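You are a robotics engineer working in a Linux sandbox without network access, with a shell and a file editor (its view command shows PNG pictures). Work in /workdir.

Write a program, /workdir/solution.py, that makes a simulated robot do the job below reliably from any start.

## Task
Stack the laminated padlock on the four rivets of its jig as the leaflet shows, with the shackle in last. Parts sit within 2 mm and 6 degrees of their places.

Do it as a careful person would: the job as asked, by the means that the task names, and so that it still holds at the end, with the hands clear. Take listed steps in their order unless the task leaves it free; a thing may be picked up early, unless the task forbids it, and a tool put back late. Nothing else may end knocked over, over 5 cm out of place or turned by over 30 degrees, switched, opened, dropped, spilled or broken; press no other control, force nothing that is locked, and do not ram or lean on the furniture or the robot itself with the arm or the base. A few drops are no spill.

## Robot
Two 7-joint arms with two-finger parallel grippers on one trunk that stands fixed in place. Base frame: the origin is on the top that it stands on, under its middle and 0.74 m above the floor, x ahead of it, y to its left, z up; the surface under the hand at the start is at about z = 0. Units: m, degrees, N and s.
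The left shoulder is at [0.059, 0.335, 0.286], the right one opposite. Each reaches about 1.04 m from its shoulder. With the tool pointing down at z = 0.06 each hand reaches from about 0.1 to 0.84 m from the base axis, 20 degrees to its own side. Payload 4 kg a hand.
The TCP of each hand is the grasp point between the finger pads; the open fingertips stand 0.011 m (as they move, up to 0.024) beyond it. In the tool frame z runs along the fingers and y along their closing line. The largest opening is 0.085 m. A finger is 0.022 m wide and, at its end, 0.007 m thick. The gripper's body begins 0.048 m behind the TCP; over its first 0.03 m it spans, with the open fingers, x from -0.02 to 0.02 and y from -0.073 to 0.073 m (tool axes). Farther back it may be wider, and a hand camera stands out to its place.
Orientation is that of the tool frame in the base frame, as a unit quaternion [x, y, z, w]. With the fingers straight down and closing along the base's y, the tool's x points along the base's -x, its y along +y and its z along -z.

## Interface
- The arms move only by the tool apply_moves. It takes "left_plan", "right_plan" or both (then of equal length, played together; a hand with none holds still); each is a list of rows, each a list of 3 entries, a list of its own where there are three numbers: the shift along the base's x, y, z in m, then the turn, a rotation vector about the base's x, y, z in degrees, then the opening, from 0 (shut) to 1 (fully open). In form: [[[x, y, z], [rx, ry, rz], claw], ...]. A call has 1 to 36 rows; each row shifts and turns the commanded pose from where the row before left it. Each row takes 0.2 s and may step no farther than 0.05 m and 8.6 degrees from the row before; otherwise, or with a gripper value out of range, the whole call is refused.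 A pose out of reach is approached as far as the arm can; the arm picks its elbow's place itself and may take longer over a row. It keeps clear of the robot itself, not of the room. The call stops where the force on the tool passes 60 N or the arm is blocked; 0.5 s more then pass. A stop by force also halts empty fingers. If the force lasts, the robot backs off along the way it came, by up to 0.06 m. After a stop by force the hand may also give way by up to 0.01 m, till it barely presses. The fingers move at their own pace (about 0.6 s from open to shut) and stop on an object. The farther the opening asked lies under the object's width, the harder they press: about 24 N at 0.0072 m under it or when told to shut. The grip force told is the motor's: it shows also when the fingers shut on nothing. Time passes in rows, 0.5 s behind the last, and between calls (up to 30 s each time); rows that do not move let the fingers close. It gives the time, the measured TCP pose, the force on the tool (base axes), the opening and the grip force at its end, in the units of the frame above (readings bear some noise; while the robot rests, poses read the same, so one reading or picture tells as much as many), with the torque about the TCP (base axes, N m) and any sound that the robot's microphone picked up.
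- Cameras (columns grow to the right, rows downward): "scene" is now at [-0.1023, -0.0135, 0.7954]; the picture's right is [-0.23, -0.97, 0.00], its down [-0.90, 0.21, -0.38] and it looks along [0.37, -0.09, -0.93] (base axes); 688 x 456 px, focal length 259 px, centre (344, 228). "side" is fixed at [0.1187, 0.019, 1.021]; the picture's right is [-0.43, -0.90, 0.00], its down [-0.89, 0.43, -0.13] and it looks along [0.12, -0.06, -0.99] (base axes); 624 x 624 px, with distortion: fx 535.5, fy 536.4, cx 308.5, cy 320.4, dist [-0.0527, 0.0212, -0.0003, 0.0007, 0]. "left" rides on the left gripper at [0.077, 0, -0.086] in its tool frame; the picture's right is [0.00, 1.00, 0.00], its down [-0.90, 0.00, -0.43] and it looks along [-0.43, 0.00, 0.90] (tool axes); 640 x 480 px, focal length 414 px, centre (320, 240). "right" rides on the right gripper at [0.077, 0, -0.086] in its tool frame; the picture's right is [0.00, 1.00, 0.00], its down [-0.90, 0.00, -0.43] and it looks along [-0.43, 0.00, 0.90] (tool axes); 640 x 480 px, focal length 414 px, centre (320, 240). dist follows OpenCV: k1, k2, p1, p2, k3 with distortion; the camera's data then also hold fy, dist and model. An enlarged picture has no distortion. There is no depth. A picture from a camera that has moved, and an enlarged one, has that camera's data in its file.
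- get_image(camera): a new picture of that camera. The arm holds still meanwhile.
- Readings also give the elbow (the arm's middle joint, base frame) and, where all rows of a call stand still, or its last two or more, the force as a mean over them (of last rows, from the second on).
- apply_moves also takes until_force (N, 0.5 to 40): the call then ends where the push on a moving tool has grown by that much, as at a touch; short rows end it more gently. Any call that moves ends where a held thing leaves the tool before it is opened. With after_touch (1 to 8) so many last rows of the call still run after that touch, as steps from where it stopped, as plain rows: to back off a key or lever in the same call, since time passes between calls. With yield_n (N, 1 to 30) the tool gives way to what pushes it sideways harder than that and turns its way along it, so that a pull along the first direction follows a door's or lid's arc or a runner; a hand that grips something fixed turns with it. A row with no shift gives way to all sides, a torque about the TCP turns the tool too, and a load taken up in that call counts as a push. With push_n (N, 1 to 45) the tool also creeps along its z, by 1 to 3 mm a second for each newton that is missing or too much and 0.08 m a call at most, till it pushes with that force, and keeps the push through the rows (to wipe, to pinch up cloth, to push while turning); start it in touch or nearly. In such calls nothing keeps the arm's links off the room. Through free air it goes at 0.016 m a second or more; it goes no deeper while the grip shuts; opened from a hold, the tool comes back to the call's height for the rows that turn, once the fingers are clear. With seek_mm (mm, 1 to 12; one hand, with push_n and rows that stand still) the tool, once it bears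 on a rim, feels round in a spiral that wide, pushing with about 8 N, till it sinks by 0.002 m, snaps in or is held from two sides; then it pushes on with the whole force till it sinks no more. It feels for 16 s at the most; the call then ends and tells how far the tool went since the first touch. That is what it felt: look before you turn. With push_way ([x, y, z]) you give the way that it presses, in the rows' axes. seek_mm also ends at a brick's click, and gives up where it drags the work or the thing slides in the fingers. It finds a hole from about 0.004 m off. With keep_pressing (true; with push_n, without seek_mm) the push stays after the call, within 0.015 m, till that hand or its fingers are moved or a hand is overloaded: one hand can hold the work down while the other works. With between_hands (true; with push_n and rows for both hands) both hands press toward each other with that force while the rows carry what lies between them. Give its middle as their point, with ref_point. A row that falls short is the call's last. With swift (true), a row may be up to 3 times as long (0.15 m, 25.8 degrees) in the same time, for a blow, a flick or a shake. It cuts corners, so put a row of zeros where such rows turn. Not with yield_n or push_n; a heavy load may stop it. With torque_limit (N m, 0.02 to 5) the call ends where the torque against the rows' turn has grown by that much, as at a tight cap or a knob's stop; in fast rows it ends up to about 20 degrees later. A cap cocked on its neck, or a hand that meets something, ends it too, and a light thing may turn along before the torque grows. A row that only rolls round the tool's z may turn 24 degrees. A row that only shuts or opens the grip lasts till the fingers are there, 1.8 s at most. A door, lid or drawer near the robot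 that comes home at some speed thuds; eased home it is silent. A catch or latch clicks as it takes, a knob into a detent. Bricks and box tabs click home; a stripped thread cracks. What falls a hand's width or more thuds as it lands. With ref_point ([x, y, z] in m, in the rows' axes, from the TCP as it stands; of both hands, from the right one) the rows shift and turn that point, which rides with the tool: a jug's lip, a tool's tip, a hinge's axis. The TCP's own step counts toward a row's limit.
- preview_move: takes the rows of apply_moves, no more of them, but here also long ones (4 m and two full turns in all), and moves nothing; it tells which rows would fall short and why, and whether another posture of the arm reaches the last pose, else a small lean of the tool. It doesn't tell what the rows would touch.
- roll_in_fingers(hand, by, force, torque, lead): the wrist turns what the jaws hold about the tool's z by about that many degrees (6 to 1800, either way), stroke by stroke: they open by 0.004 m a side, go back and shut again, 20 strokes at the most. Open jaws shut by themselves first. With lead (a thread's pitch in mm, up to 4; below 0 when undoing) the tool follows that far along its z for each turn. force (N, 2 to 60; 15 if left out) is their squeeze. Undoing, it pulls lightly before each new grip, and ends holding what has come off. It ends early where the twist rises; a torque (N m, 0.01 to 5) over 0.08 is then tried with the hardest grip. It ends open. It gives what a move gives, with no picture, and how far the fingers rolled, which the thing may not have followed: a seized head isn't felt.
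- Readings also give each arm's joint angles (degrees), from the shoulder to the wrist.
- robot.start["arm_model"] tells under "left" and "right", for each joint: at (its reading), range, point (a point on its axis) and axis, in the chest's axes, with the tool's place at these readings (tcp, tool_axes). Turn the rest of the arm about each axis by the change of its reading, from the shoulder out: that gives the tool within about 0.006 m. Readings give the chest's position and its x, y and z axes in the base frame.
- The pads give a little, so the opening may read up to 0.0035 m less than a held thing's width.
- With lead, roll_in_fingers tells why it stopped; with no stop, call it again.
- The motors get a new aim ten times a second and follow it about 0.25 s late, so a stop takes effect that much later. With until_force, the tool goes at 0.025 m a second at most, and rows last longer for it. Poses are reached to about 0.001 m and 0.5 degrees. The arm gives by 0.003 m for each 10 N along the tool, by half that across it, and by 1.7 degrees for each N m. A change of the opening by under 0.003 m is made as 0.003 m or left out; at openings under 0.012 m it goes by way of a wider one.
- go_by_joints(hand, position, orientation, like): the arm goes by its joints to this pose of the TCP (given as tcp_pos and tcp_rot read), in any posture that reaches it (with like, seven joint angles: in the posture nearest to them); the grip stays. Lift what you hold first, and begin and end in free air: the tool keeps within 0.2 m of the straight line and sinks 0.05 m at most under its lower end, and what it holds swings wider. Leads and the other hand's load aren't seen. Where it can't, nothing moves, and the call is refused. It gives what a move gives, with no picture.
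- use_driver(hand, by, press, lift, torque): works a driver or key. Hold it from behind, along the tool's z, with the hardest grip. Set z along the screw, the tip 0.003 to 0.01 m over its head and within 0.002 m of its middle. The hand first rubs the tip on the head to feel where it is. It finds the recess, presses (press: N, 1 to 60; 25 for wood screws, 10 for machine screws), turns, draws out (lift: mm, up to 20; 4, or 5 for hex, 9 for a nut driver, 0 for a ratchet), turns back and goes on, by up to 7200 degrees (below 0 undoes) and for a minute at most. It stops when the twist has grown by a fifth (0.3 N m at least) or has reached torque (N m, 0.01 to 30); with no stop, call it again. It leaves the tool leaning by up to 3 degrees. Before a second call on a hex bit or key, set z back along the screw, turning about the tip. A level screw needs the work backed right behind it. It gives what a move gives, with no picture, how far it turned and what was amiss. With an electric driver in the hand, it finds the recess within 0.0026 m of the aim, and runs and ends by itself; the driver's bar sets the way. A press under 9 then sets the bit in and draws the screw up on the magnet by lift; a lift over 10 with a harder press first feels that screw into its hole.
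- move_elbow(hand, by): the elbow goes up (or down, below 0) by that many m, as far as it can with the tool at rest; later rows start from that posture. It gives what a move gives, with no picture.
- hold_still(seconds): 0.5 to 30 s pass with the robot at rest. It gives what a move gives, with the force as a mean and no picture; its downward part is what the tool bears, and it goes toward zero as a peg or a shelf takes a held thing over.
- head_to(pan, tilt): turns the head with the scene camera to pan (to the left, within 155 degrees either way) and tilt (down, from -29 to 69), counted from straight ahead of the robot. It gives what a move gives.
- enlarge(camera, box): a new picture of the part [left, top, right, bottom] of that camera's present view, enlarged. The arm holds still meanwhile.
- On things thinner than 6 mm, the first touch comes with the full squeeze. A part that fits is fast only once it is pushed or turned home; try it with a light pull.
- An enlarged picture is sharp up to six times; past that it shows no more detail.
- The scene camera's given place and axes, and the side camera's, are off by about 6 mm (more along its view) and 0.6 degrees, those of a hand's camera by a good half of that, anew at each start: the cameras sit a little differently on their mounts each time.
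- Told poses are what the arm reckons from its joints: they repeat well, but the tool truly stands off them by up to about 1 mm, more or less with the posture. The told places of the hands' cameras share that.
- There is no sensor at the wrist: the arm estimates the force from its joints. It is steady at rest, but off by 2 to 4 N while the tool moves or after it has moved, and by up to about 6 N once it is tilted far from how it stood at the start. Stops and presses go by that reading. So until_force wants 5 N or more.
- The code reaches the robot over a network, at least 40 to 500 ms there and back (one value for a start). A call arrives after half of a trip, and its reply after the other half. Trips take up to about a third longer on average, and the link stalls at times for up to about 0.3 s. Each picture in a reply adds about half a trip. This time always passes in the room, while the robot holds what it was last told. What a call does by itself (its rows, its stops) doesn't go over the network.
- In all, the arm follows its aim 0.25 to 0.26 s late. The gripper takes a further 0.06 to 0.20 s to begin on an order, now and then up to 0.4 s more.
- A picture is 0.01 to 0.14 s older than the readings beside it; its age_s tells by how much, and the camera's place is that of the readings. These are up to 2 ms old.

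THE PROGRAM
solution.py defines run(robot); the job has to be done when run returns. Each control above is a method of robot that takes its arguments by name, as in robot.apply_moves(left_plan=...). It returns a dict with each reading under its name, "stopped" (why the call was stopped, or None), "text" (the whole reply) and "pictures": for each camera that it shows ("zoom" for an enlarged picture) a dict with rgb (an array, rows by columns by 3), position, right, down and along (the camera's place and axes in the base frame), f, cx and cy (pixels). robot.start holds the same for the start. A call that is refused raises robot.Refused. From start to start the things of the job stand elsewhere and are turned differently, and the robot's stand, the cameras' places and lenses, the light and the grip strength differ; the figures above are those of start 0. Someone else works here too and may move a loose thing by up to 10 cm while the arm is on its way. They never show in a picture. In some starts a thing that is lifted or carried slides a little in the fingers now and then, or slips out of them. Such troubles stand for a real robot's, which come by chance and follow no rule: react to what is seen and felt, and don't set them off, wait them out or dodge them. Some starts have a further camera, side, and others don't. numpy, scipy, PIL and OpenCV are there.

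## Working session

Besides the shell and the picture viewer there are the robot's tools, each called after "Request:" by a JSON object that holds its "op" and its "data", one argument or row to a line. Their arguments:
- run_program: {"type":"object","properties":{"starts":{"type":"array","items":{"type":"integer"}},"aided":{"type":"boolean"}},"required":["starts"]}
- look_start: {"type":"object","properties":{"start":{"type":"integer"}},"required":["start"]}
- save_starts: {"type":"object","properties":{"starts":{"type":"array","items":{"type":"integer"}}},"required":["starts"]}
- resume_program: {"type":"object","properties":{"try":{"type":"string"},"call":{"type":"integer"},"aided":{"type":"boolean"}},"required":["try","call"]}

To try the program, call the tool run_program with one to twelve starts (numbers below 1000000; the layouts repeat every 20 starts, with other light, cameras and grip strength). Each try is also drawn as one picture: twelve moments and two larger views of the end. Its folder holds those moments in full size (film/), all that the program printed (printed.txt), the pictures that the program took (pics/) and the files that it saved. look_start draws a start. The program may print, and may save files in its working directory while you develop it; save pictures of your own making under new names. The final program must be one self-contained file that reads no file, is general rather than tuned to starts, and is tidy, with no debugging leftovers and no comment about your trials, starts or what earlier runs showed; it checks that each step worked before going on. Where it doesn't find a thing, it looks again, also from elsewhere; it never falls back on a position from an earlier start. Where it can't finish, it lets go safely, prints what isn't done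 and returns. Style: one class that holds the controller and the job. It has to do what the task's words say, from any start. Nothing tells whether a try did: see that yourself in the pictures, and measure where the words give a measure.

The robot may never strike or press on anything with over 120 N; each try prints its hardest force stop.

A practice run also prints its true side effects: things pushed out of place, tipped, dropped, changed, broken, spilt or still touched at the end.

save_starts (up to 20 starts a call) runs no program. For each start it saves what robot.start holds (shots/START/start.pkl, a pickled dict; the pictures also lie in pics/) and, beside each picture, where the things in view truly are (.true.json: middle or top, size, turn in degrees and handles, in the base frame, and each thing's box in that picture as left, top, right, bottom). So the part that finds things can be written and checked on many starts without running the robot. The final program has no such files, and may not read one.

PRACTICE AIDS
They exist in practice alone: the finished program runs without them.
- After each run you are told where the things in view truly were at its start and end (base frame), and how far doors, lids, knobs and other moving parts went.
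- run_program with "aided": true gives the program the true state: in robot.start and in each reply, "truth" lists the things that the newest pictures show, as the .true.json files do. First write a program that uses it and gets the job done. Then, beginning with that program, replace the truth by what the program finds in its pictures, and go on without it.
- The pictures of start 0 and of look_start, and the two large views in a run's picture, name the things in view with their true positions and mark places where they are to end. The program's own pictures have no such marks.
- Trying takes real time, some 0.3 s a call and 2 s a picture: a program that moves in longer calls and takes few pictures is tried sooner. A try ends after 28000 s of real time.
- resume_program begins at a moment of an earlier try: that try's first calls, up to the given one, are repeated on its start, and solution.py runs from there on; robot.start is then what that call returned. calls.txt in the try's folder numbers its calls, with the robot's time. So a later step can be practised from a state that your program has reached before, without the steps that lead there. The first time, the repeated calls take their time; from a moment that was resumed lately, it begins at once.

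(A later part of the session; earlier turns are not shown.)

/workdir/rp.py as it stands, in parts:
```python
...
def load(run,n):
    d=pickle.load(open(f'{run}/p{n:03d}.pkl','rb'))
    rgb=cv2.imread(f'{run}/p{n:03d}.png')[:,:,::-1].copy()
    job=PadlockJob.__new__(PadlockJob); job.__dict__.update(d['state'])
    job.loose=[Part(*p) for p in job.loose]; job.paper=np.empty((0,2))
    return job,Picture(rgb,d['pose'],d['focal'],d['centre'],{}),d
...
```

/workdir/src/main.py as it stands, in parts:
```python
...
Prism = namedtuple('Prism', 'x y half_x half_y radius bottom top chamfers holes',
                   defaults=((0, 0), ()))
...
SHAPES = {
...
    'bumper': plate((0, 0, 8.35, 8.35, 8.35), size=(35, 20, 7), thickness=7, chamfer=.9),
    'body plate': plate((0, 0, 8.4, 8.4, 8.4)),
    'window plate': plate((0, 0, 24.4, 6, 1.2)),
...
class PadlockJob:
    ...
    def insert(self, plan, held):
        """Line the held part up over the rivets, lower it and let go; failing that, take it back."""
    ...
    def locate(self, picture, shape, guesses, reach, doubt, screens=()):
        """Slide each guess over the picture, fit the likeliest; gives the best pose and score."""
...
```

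View /tmp/o.png

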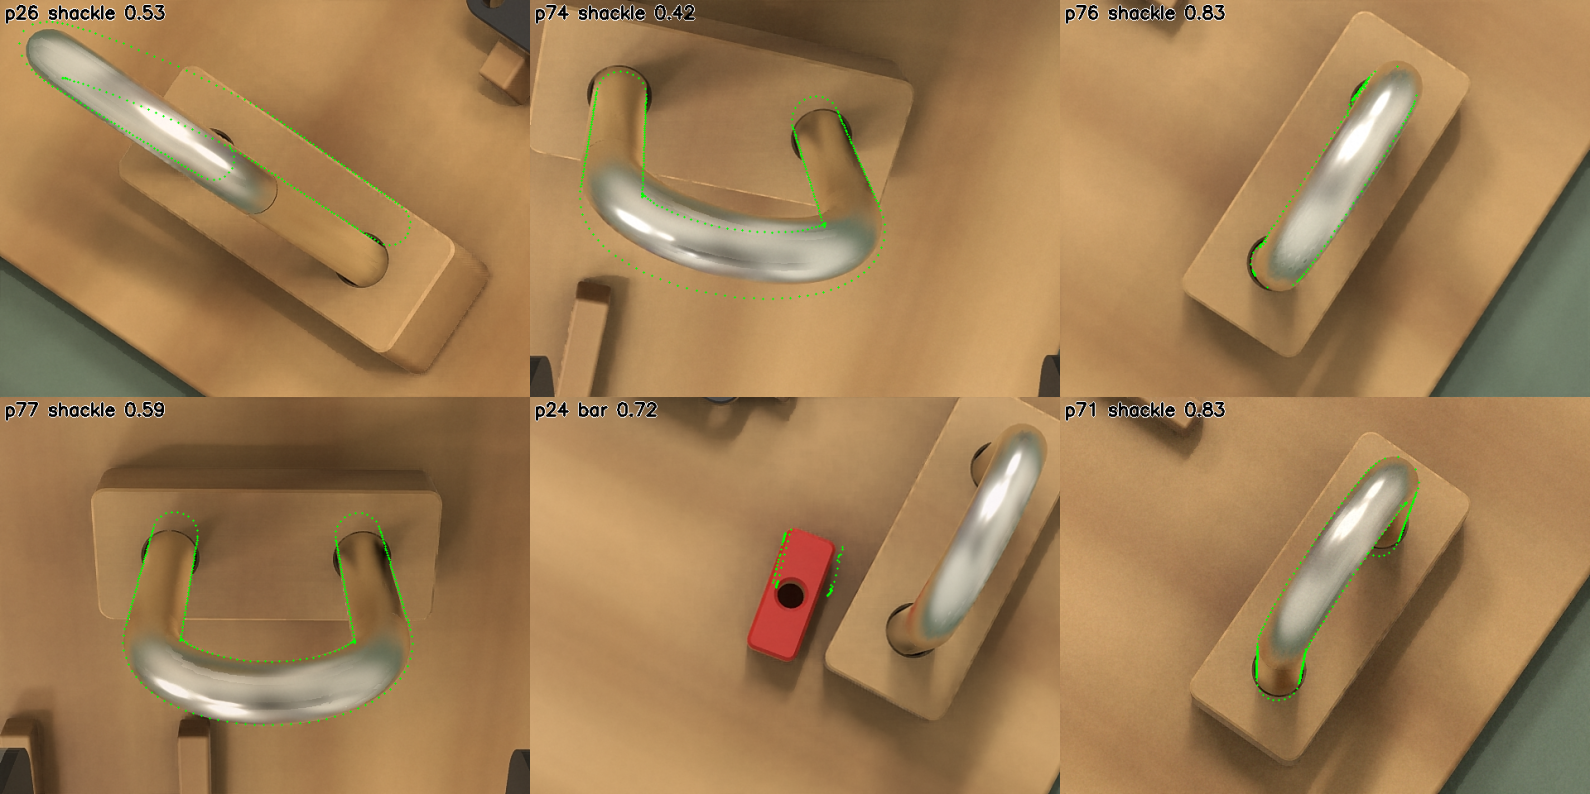

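```bash
cd /workdir && cat > slides.py <<'E'
import sys,re,glob,numpy as np
def nums(s): return np.array([float(v) for v in re.findall(r'-?\d+\.?\d*',s)])
tot=0;stuck=0;low=0
for R in sorted(glob.glob(sys.argv[1])):
    last=None
    for l in open(R+'/trace.txt'):
        if l.startswith('  plan'): kind=l.split('[')[0][7:]
        if l.startswith('  pick ['): last=nums(l[l.index('['):l.index(']')]); tot+=1
        if l.startswith('  measure [') :
            m=nums(l[l.index('['):l.index(']')]); d=m-last; d[3:]=(d[3:]+180)%360-180
            if np.abs(d[:3]).max()>1.8 or np.abs(d[3:]).max()>2: print(R[5:],kind,d.round(1))
            last=m
        if l.startswith('  lower'): low+=1; stuck+='False' in l
print('picks',tot,'lowerings',low,'stuck',stuck)
E
python3 slides.py 'runs/01[78]*'
cat > /tmp/t.py <<'E'
import sys,time,glob; sys.path.insert(0,'/workdir')
from rp import *
data=[load('/workdir/runs/'+R,n) for R,n in (('018_start10',76),('018_start10',77),('018_start8',71),('018_start8',72),('017_start2',78))]
def sc(hx,hy,top,r=2):
    sh=SHAPES['shackle']+(Prism(0,0,hx,hy,r,0,top,(None,0)),)
    o=[]
    for job,pic,d in data:
        g=d['calls'][0]['result'][0].copy(); g[2,3]=9
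        o.append(job.locate(pic,sh,[g],3,(5,5,.3,.05,.05,5),[])[1])
    return np.array(o)
best=[]
for hx in (32,33,34,35):
    for hy in (12,13,14):
        for top in (12,14):
            s=sc(hx,hy,top); best.append((s.mean().round(2),hx,hy,top,s))
for b in sorted(best,key=lambda b:-b[0])[:5]: print(b)
E
python3 /tmp/t.py
```

```text
017_start0 body plate  [-1.  -0.   2.1  0.1  0.2 -4.3]
017_start0 bar  [-1.5  0.   2.3  0.   0.3  0. ]
017_start0 window plate  [-0.3  0.  -1.3  0.2  0.1  4.4]
017_start0 window plate  [ 0.   0.  -0.7  0.   0.   2.9]
017_start1 bumper  [-1.9 -0.   0.4  0.1  0.4  0. ]
017_start2 window plate  [ 3.5 -0.1 -6.6  1.3  4.5 -2.8]
017_start3 window plate  [-1.6  0.   3.7  0.4 -2.   0.3]
018_start10 body plate  [ 0.1 -0.1  1.9 -0.3 -0.1  0.7]
018_start10 bar  [-2.6  0.   2.5 -0.1  0.2  0. ]
018_start4 core  [-0.6  0.4 -1.8  0.  -1.   0.6]
018_start4 bar  [-0.8  0.1  0.4 -0.2  2.4 -0.2]
018_start4 bar  [ 2.6 -0.2 -3.7  0.  -6.1  0. ]
018_start4 bar  [-2.5  0.1  3.8 -0.1  4.6 -0.1]
018_start5 body plate  [ 0.4  0.  -3.4 -0.2 -0.5 -0.2]
018_start7 body plate  [ 0.4  0.  -1.9  0.  -0.1 -0.4]
018_start8 bar  [ 0.5  0.1 -2.2 -0.1 -0.5  0. ]
018_start9 bar  [ 0.5 -0.1 -1.8  0.  -4.9  0.1]
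018_start9 bar  [-0.6  0.2  2.9  0.1 -3.4  0.1]
018_start9 bar  [-1.7 -0.1 -0.3 -0.2  9.2 -0.2]
018_start9 top plate  [ 0.3  0.   2.8 -0.1 -0.1 -0.5]
picks 121 lowerings 128 stuck 15
(np.float64(0.8), 34, 14, 14, array([0.86, 0.72, 0.85, 0.81, 0.78]))
(np.float64(0.72), 33, 14, 14, array([0.76, 0.67, 0.75, 0.72, 0.69]))
(np.float64(0.71), 35, 14, 14, array([0.76, 0.64, 0.77, 0.7 , 0.67]))
(np.float64(0.68), 32, 14, 14, array([0.64, 0.65, 0.74, 0.71, 0.68]))
(np.float64(0.67), 34, 14, 12, array([0.81, 0.63, 0.76, 0.61, 0.56]))
```

```bash
cd /workdir && for R in runs/018*; do grep -E "^  plan|^  lower False|^  measure|locate.*(bar|plate|core|shackle|bumper) .*d0|^  pick" $R/trace.txt | awk -v R=$R '/^  plan/{k=$2" "$3; tl=$0; sub(/.*\(/,"",tl); sub(/\).*/,"",tl)} /locate/{p=$2} /lower False/{print R, k, tl, p}'; done; grep -E "locate.* bar " runs/018_start4/trace.txt runs/018_start9/trace.txt | cut -c6-130; grep -E "locate.* body plate .* -3\.[0-9]" runs/018_start5/trace.txt | cut -c1-130;  grep -E "locate.* top plate" runs/018_start9/trace.txt | cut -c1-130
```

```text
runs/018_start4 bumper [ 0, 70, 0 p31
runs/018_start4 bar [ 90, 11, -10 p59
runs/018_start4 top plate 180, 64, 0 p74
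018_start4/trace.txt:      locate p24 bar 0.97 [ 300.  -234.5    9.5   86.8   -0.    -0. ] d0 [ 0.5  3.5  0.5  0.  -0.  -3.2]
018_start4/trace.txt:      locate p55 bar 0.96 [ 299.7 -233.4    8.5   86.9    0.    -0. ] d0 [-0.3  1.5 -0.5 -0.  -0.   0.1]
018_start4/trace.txt:      locate p57 bar 0.92 [ 321.1 -146.     8.7   90.8    0.    -0. ] d0 [ 0.6  0.5 -0.3 -0.  -0.   0.8]
018_start4/trace.txt:      locate p58 bar 0.95 [ 321.4 -145.8    8.7   90.9    0.    -0. ] d0 [ 0.2  0.2 -0.3 -0.  -0.   0.1]
018_start4/trace.txt:      locate p59 bar 0.65 [  -1.8   -0.6   30.6  179.9    5.7 -179.9] d0 [ 0.5 -0.6 -0.8 -0.1  4.3 -0.1]
018_start4/trace.txt:      locate p59 bar 0.69 [ -3.2   0.1  31.8 179.8  12.4 179.8] d0 [ 0.4  0.1  0.6  0.2  5.6 -0.1]
018_start4/trace.txt:      locate p60 bar 0.75 [ -0.6  -0.1  28.1 179.8   6.3 179.8] d0 [ 2.6 -0.2 -3.6  0.   6.   0. ]
018_start4/trace.txt:      locate p60 bar 0.75 [ -0.3  -0.2  27.8 179.7   5.8 179.8] d0 [ 4.  -0.2 -3.6  0.  14.5 -0.1]
018_start4/trace.txt:      locate p61 bar 0.70 [ -2.1  -0.1  30.9 179.9   5.8 179.8] d0 [-1.5  0.   2.8 -0.   0.5  0. ]
018_start4/trace.txt:      locate p61 bar 0.80 [ -3.1  -0.   31.9 179.7  10.9 179.7] d0 [-1.4  0.1  4.   0.1  3.4 -0.1]
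018_start4/trace.txt:      locate p62 bar 0.76 [ -3.1   0.   32.  179.7  11.3 179.7] d0 [ 0.   0.   0.1 -0.1 -0.3  0. ]
018_start4/trace.txt:      locate p63 bar 0.87 [334.9  19.5  42.3  88.8  -0.1   0.2] d0 [ 0.2  0.3 -0.7  0.1  0.2 -0.3]
018_start9/trace.txt:      locate p27 bar 0.98 [ 254.3 -297.6    8.3   90.1   -0.     0. ] d0 [ 1.3  0.4 -0.7  0.   0.   0.1]
018_start9/trace.txt:      locate p57 bar 0.96 [ 255.3 -296.9    8.2   90.1    0.     0. ] d0 [ 0.8  0.7 -0.8 -0.   0.   0.1]
018_start9/trace.txt:      locate p58 bar 0.56 [  -0.7   -0.2   29.4  180.    -3.8 -179.9] d0 [-0.7 -0.2 -0.4 -0.1  3.8 -0. ]
018_start9/trace.txt:      locate p58 bar 0.58 [   0.5   -0.1   28.  -180.    -4.9 -179.9] d0 [ 1.6 -0.1 -1.7 -0.1 12.9  0. ]
018_start9/trace.txt:      locate p59 bar 0.56 [   1.5   -0.5   26.6 -180.    -5.4 -179.7] d0 [ 1.1 -0.4 -1.4 -0.1  0.5  0. ]
018_start9/trace.txt:      locate p59 bar 0.60 [  -0.1    0.1   30.9 -179.9   -8.3 -179.8] d0 [ 0.6  0.2  2.9 -0.  11.4  0.1]
018_start9/trace.txt:      locate p60 bar 0.62 [   1.4   -0.5   26.8 -179.9   -5.3 -179.6] d0 [ 1.5 -0.6 -4.1 -0.2 -3.   0. ]
018_start9/trace.txt:      locate p60 bar 0.82 [  -1.8    0.    30.6  179.9    0.9 -180. ] d0 [-0.5 -0.  -0.4  0.1 -1.2 -0.2]
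018_start9/trace.txt:      locate p61 bar 0.89 [ -1.6   0.   30.6 179.7   0.1 179.9] d0 [ 0.2 -0.  -0.   0.1  0.8 -0.2]
018_start9/trace.txt:      locate p62 bar 0.88 [283.8 -32.5  43.4  90.2   0.8   0.4] d0 [-0.5 -1.4 -0.2 -0.8  0.4  0.5]
      locate p45 body plate 0.84 [  0.4   0.   19.9 179.8   0.1 179.8] d0 [ 0.4  0.  -3.4  0.2  0.5 -0.2]
      locate p70 top plate 0.91 [  -1.3   -0.    15.3  -90.2   -0.  -179.6] d0 [-1.3 -0.  -0.2 -0.  -0.4 -0.2]
      locate p71 top plate 0.95 [283.7 -32.   54.1  90.2   0.5   0.5] d0 [ 0.2 -0.2 -0.6 -0.5  0.5  0.7]
      locate p76 top plate 0.89 [   0.6    0.    20.1   89.9   -0.1 -170.5] d0 [ 0.3  0.   2.8  0.1 -0.5 -0.1]
      locate p77 top plate 0.89 [   0.6    0.    20.2   89.8   -0.1 -170.5] d0 [-0. -0.  0. -0. -0. -0.]
      locate p78 top plate 0.93 [284.3 -31.9  58.4  90.2   0.1  -0.1] d0 [-0.   0.3 -0.6 -0.1 -0.1 -0.1]
```

```bash
cd /workdir && ls && wc -l src/*.py && sed -n 1,420p src/main.py
```

```text
__pycache__
aided0.py
base0.py
dims.json
dims_new.json
dump.py
ed.py
explib.py
meas.py
mk.sh
mont.py
pics
rect0.py
rp.py
runs
shots
slides.py
solution.py
src
start0
t1.py
t2.py
t3.py
t4.py
tr.sh
truth.py
   69 src/dev.py
 1161 src/main.py
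   87 src/motion0.py
  151 src/v0.py
  165 src/v1.py
 1633 total
"""Stack the laminated padlock on the four rivets of its jig.

Lengths are in mm, angles in degrees, and poses are 4 x 4 matrices in the base
frame. A part's origin is the middle of its underside, with x along its length.

The hand cameras, calibrated on the finger pads, do all the seeing: colour tells
where a part may lie, and its modelled edges, fitted to the picture, tell what it
is and how it lies. The same fit measures each part in the fingers against the
jig before it is lowered, and on the stack after it is let go.
"""
from collections import Counter, namedtuple
from functools import lru_cache
from itertools import product

import cv2
import numpy as np
from numpy.linalg import inv, norm
from scipy.spatial.transform import Rotation


# ---------------------------------------------------------------------- poses

def shift(x=0., y=0., z=0.):
    pose = np.eye(4)
    pose[:3, 3] = x, y, z
    return pose


def turn(axes, angles):
    pose = np.eye(4)
    pose[:3, :3] = Rotation.from_euler(axes, angles, degrees=True).as_matrix()
    return pose


def carry(pose, points):
    return np.asarray(points) @ pose[:3, :3].T + pose[:3, 3]


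def gap(to, start):
    """The shift and the rotation vector that lead from one pose to another."""
    rotation = Rotation.from_matrix(to[:3, :3] @ start[:3, :3].T)
    return np.r_[to[:3, 3] - start[:3, 3], rotation.as_rotvec(degrees=True)]


def nudge(pose, step):
    """The pose moved by a step of the form that gap gives."""
    moved = shift(*pose[:3, 3] + step[:3])
    moved[:3, :3] = Rotation.from_rotvec(step[3:], degrees=True).as_matrix() @ pose[:3, :3]
    return moved


def unit(vectors):
    return vectors / norm(vectors, axis=-1, keepdims=True)


# --------------------------------------------------------------------- shapes

# A shape is a tuple of these. A prism is a rounded rectangle drawn out along z,
# with a chamfer at either end (None where that end shows no edge).
Prism = namedtuple('Prism', 'x y half_x half_y radius bottom top chamfers holes',
                   defaults=((0, 0), ()))
Bow = namedtuple('Bow', 'span radius z')
Line = namedtuple('Line', 'start end count')


def rod(x, y, radius, bottom, top, chamfers=(0, 0)):
    return Prism(x, y, radius, radius, radius, bottom, top, chamfers)


def plan_distance(prism, points):
    x = np.abs(points[..., 0] - prism.x) - prism.half_x + prism.radius
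    y = np.abs(points[..., 1] - prism.y) - prism.half_y + prism.radius
    return corner_distance(x, y) - prism.radius


def corner_distance(a, b):
    return np.hypot(np.maximum(a, 0), np.maximum(b, 0)) + np.minimum(np.maximum(a, b), 0)


def distance(shape, points):
    """The signed distance of points from a shape."""
    nearest, z = np.full(points.shape[:-1], 1e3), points[..., 2]
    for piece in shape:
        if isinstance(piece, Bow):
            radial = np.hypot(points[..., 0], np.maximum(z - piece.z, 0)) - piece.span
            aside = np.hypot(points[..., 1], np.minimum(z - piece.z, 0))
            nearest = np.minimum(nearest, np.hypot(radial, aside) - piece.radius)
        elif isinstance(piece, Prism):
            plan = plan_distance(piece, points)
            for hole in piece.holes:
                plan = np.maximum(plan, -plan_distance(hole, points))
            height = np.maximum(piece.bottom - z, z - piece.top)
            nearest = np.minimum(nearest, corner_distance(plan, height))
    return nearest


@lru_cache(maxsize=512)
def outline(prism, step):
    """Points round a prism's plan, and their outward normals."""
    half = np.array([prism.half_x, prism.half_y])
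    straight = half - prism.radius
    count = max(int(1.57 * prism.radius / step), 2 if straight.any() else 5)
    points, normals = [], []
    for side, (x, y) in enumerate(((1, 0), (0, 1), (-1, 0), (0, -1))):
        angle = (side + (np.arange(count) + .5) / count) * np.pi / 2
        outward = np.c_[np.cos(angle), np.sin(angle)]
        length = straight[1 - side % 2]
        along = np.linspace(-length, length, 2 * int(2 * length / step) + 1)[1::2]
        points += [np.sign(outward) * straight + prism.radius * outward,
                   half * (x, y) + np.outer(along, (-y, x))]
        normals += [outward, np.tile((x, y), (len(along), 1))]
    return np.vstack(points) + (prism.x, prism.y), np.vstack(normals)


def bow_line(bow, step):
    """Points along the middle of a bow, and their tangents."""
    angle = np.linspace(0, np.pi, int(np.pi * bow.span / step))
    x, z = np.cos(angle), np.sin(angle)
    return np.c_[bow.span * x, 0 * x, bow.z + bow.span * z], np.c_[-z, 0 * x, x]


@lru_cache(maxsize=64)
def skin(shape, step=4.):
    """Points spread over the outside of a shape."""
    points = []
    for piece in shape:
        if isinstance(piece, Bow):
            middle, tangents = bow_line(piece, step)
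            for offset in (np.cross(tangents, (0, 1, 0)), np.array([0, 1, 0])):
                points += [middle + piece.radius * offset, middle - piece.radius * offset]
        else:
            plan = outline(piece, step)[0]
            heights = np.linspace(piece.bottom, piece.top, int((piece.top - piece.bottom) / step) + 2)
            points += [np.c_[plan, np.full(len(plan), z)] for z in heights]
    return np.vstack(points)


def rim_edges(prism, side, eye, step):
    """Yield the rims of a prism (side 1) or of a hole (side -1) that show from the eye."""
    plan, normals = outline(prism, step)
    normals = side * normals
    outside = ((eye[:2] - plan) * normals).sum(1)
    for z, chamfer, up in zip((prism.bottom, prism.top), prism.chamfers, (-1, 1)):
        if chamfer is not None:
            above = (eye[2] - z) * up
            wall, face, bevel = outside > 0, above > 0, outside + above > 0
            inset = chamfer * np.where(wall, bevel & ~face, ~bevel)
            points = np.c_[plan - normals * inset[:, None], z - up * (chamfer - inset)]
            yield points[wall | face], np.c_[-normals[:, 1], normals[:, 0], 0 * inset][wall | face]


def flank_edges(prism, eye, step):
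    """Yield the two sides of a rod's silhouette."""
    x, y = eye[:2] - (prism.x, prism.y)
    if prism.top - prism.bottom > 6 and np.hypot(x, y) > 1.5 * prism.radius:
        low, high = (chamfer or 0 for chamfer in prism.chamfers)
        z = np.arange(prism.bottom + low + .8, prism.top - high - .4, step)
        for side in (1, -1):
            angle = np.arctan2(y, x) + side * np.arccos(prism.radius / np.hypot(x, y))
            foot = (prism.x + prism.radius * np.cos(angle), prism.y + prism.radius * np.sin(angle))
            yield np.c_[np.tile(foot, (len(z), 1)), z], np.tile((0., 0., 1.), (len(z), 1))


def edges(shape, eye, step=1.2):
    """Points and tangents of the edges that a shape turns to the eye."""
    found = []
    for piece in shape:
        if isinstance(piece, Line):
            tangent = unit(np.subtract(piece.end, piece.start))
            found.append((np.linspace(*piece), np.tile(tangent, (piece.count, 1))))
        elif isinstance(piece, Bow):
            middle, tangents = bow_line(piece, step)
            aside = piece.radius * unit(np.cross(tangents, eye - middle))
            found += [(middle + aside, tangents), (middle - aside, tangents)]
        else:
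            found += rim_edges(piece, 1, eye, step)
            for hole in piece.holes:
                found += rim_edges(hole, -1, eye, step)
            if piece.half_x == piece.radius:
                found += flank_edges(piece, eye, step)
    return tuple(np.vstack(column) for column in zip(*found))


def hidden(points, eye, shape, margin, reach):
    """Which points have the shape between them and the eye, within reach of them."""
    steps = np.r_[.7, 1.4, np.arange(2.2, 12, 1.2), np.arange(13, reach, 3)]
    rays = points[:, None] + unit(eye - points)[:, None] * steps[:, None]
    return (distance(shape, rays) < margin).any(1)


# ---------------------------------------------------------------- the padlock

RIVETS = tuple(product((26.6, -26.6), (11.5, -11.5)))
RIVET_TOP = 68.
JIG_TOP = 16.
LEVELS = np.array([0., 9., 17.])  # the table, the boards on it, the rails on those


def plate(*holes, size=(32, 17, 4.7), thickness=4, chamfer=.45):
    """A plate with the four rivet holes and further ones, given as the plans of prisms."""
    depth = (0, thickness, (chamfer, chamfer))
    plans = [(x, y, 2.4, 2.4, 2.4) for x, y in RIVETS] + list(holes)
    return (Prism(0, 0, *size, *depth, tuple(Prism(*plan, *depth) for plan in plans)),)


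PINS = tuple(rod(x, y, 2, JIG_TOP, RIVET_TOP, (None, 1.5)) for x, y in RIVETS)
SHAPES = {
    'jig': (Prism(0, 0, 55, 37.5, 3, 0, JIG_TOP - 1, (None, 0)),
            Prism(0, 0, 54, 36.5, 2, 0, JIG_TOP, (None, 0)), *PINS),
    'bumper': plate((0, 0, 8.35, 8.35, 8.35), size=(35, 20, 7), thickness=7, chamfer=.9),
    'body plate': plate((0, 0, 8.4, 8.4, 8.4)),
    'window plate': plate((0, 0, 24.4, 6, 1.2)),
    'top plate': plate((19.1, 0, 5.1, 5.1, 5.1), (-19.1, 0, 5.1, 5.1, 5.1)),
    'core': (rod(0, 0, 7.95, 0, 27, (.7, .7)), rod(0, 0, 2.5, 27, 34, (None, 1.3))),
    'bar': (Prism(0, 0, 13.45, 5.5, 2, 0, 12, (.9, .9), (rod(0, 0, 2.9, 0, 12, (.85, .85)),)),),
    'shackle': (rod(19.1, 0, 4.7, 0, 48.3, (1, None)), rod(-19.1, 0, 4.7, 0, 48.3, (1, None)),
                Bow(19.1, 4.7, 48.3)),
}
PLATES = ('body plate', 'window plate', 'top plate')
LAYERS = ('bumper', *PLATES)
SHACKLE_BLOCK = (Prism(0, 0, 33, 14, 2, 0, 14),)
LEAFLET = (Prism(150, 0, 150, 210, 1, -130, 0),)  # from its lower edge up its slope
LEAFLET_SLOPE = 63.

# The leaflet's steps: each part, and the height at which it sits on the jig.
STEPS = (('bumper', 16), *(('body plate', z) for z in range(23, 43, 4)), ('core', 16),
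         ('window plate', 43), ('bar', 43), ('window plate', 47), ('window plate', 51),
         ('top plate', 55), ('top plate', 59), ('shackle', 43))



def raised(shape, z):
    return tuple(p._replace(bottom=p.bottom + z, top=p.top + z, holes=raised(p.holes, z)) for p in shape)


def stack(count):
    """The stack after so many steps, as a shape with only its uppermost edges, and its height."""
    layers = [raised(SHAPES[kind], seat) for kind, seat in STEPS[:count] if kind in LAYERS]
    if not layers:
        return SHAPES['jig'][:2], JIG_TOP
    (top,) = layers[-1]
    return (top, Prism(0, 0, 32, 17, 4.7, JIG_TOP, top.bottom, (None, None))), top.top


# How a part is held: its width for each direction of the jaws' closing line (the
# first is preferred), the height of the grip, and how far below that the fingers end.
Hold = namedtuple('Hold', 'widths height depth')
HOLDS = {
    'bumper': Hold({0: 70, 90: 40}, 3.5, 3.5),
    **dict.fromkeys(PLATES, Hold({0: 64, 90: 34}, 2, 4.5)),
    'core': Hold(dict.fromkeys(range(0, 180, 30), 16), 23, 4),
    'bar': Hold({90: 11, 0: 27}, 8.5, 3.5),
    'shackle': Hold({0: 47.6}, 40, 9),
}

UPRIGHT, ON_SIDE, ON_END = np.eye(4), turn('x', 90), turn('y', 90)


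def spun(rests, yaws=(0, -5, 5)):
    return tuple(turn('z', yaw) @ rest for rest in rests for yaw in yaws)


# How things show from above: the kinds that look alike, their colour, the height of what
# shows that colour, and the ways they may rest; the first of these gives the footprint.
Look = namedtuple('Look', 'kinds colour height rests')
LOOKS = (Look(('jig',), 'grey', 16, spun([UPRIGHT])),
         Look(('bumper',), 'blue', 17, spun([UPRIGHT])),
         Look(PLATES, 'metal', 15, spun([UPRIGHT])),
         Look(('core',), 'yellow', 17, (UPRIGHT, *spun([ON_SIDE], range(0, 360, 15)))),
         Look(('bar',), 'red', 12, spun([UPRIGHT, ON_SIDE, ON_END], range(0, 180, 15))),
         Look(('shackle',), 'grey', 74, spun([UPRIGHT], (0, -6, 6, -12, 12))),
         Look(('shackle',), 'grey', 12, spun([ON_SIDE], (0, -6, 6, -12, 12))))

# ------------------------------------------------------------------ the robot

SIDES = {'left': 1, 'right': -1}
SHOULDERS = {hand: np.array([60., 333. * side, 286.]) for hand, side in SIDES.items()}
UPPER_ARM, FOREARM, WRIST = 421., 314., 310.
JOINT_RANGE = np.array([(-125, 3, -90, 18, -91, -112, -163), (125, 95, 90, 142, 91, 112, 163)])
JOINT_EASE = np.array([20, 8, 1, 20, 50, 12, 25])  # this near its end a joint is strained
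COLUMNS = (rod(60, 330, 48, 0, 380), rod(60, -330, 48, 0, 380), rod(0, 0, 55, 0, 800))
FULL_OPENING = 85.
DOWN = turn('y', 180)
MOUNT = shift(76.8, 0, -85.9) @ turn('YZ', (-25.53, 90))  # a hand's camera in its tool frame
TRAVEL_HEIGHT = 145.
TILTS = (0, 10, -10, 20, -20, 32, -32, 45, -45, 58, -58)
TOUCH = 7.  # N


def tip(opening):
    """How far the fingertips stand beyond the TCP; they swing on links of 57 mm."""
    return np.sqrt(57 ** 2 - (opening / 2 - 5) ** 2) - 32.2


def fingers(opening):
    """Pad, backing and linkage of both fingers, in the tool frame."""
    y, z = opening / 2, tip(opening)
    return tuple(piece for side in (1, -1) for piece in (
        Prism(0, side * (y + 3.3), 11, 3.3, .5, z - 38, z),
        Prism(0, side * (y + 10.5), 8, 4, .5, z - 45, z - 6.5),
        Prism(0, side * (y + 19), 16, 18, 1, z - 70, z - 39)))


def gripper_body(opening):
    """Palm, wrist and camera, in the tool frame."""
    return (Prism(0, 0, 20, 73, 5, -80, tip(opening) - 57), rod(0, 0, 45, -350, -75),
            Prism(75, 0, 33, 32, 20, -130, -72))


def pad_edges(opening):
    """The straight edges that the finger pads show to the hand's camera."""
    z, lines = tip(opening), []
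    for side in (1, -1):
        face, seam, back, near, far = side * (opening / 2 + np.array([0, 1.43, 6.5, 2.2, 5.8]))
        lines += [Line((-11, face, z - 30), (-11, face, z - 6), 20),
                  Line((-6, face, z), (6, face, z), 14),
                  Line((11, seam, z - 35), (11, seam, z - 6), 20),
                  Line((11, back, z - 35), (11, back, z - 6), 20),
                  Line((11, near, z - 37.5), (11, far, z - 37.5), 10),
                  Line((9, near, z - .67), (9, far, z - .67), 10)]
    return tuple(lines)


Picture = namedtuple('Picture', 'rgb pose focal centre slopes')
Part = namedtuple('Part', 'kind pose')
Grip = namedtuple('Grip', 'direction width tilt')
Plan = namedtuple('Plan', 'cost hand part grip goal final')


class PadlockJob:
    """The controller of both arms, and the job that it does with them."""

    def __init__(self, robot):
        self.robot = robot
        self.tool, self.opening, self.joints = {}, {}, {}
        self.read(robot.start)
        self.aim = dict(self.tool)
        self.asked = dict.fromkeys(SIDES, FULL_OPENING)
        self.mount_errors = {hand: [] for hand in SIDES}
        self.working = None  # the hand that is out of its parking place
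        self.jig = None
        self.leaflet = None
        self.paper = np.empty((0, 2))  # where the leaflet was seen, cast on the table
        self.loose = []
        self.done = 0
        self.setbacks = Counter()

    # ------------------------------------------------------------------ the job

    def run(self):
        try:
            self.set_out()
            for kind, seat in STEPS:
                if not any(self.add(kind, seat) for _ in range(12)):
                    raise RuntimeError(f'the {kind} did not get to its place')
                self.done += 1
                self.setbacks.clear()
            print('The padlock is stacked.')
        except (RuntimeError, self.robot.Refused) as trouble:
            print(f'Stopped: {trouble}. Not stacked:', ', '.join(k for k, _ in STEPS[self.done:]))
        self.change_to(None)

    def set_out(self):
        """Bring both arms into their working posture, calibrate the cameras and survey."""
        for hand in SIDES:
            self.move(hand, [shift(z=max(350 - self.aim[hand][2, 3], 0)) @ self.aim[hand]])
        for hand, side in SIDES.items():
            self.straighten(hand, self.view(hand, 350, 330 * side))
        for hand, side in SIDES.items():
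            self.change_to(hand)
            for y in (330, 90):
                self.travel(hand, self.view(hand, 350, y * side))
                self.scan(hand)

    def add(self, kind, seat):
        """One try at bringing a part of this kind to its seat; tells whether it sits there."""
        self.find_missing(kind)
        plan = self.choose(kind, seat)
        held = self.pick(plan) if plan else None
        if held is None:
            return False
        if not plan.final:
            self.set_down(plan, held, plan.goal)
            return False
        self.insert(plan, held)
        where = self.tool[plan.hand][:3, 3]
        if norm(where[:2] - self.jig[:2, 3]) < 40 and self.confirm(plan):
            return True
        self.search_round(where)
        return False

    def pick(self, plan):
        """Take the part as planned; gives its pose in the tool frame, or None."""
        hand, (kind, expected), grip = plan.hand, plan.part, plan.grip
        self.setbacks[hand, grip] += 1
        self.set_jaws(hand, self.wide(grip))
        if not self.travel(hand, self.hover(self.grasp(plan.part, grip))):
            return None
        self.forget(plan.part)
        part = self.inspect(hand, plan.part)
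        if part is None:
            self.search_round(expected[:3, 3])
            return None
        grasp = self.grasp(part, grip)
        if part.kind != kind or norm(gap(part.pose, expected)[3:]) > 12 or \
                self.clearance(grasp, self.wide(grip)) < 0:
            self.loose.append(part)
            return None
        approach = [grasp @ shift(z=-35), grasp @ shift(z=-10), grasp]
        reached = self.feel(hand, approach, steps=(8, 5, 2))
        if reached:
            self.squeeze(hand, grip.width - 10)
        if not (reached and self.holds(hand, grip)):
            self.let_go(hand, self.wide(grip))
            self.loose.append(part)
            return None
        self.move(hand, [shift(z=20) @ self.aim[hand]], 8)
        return inv(grasp) @ part.pose

    def insert(self, plan, held):
```

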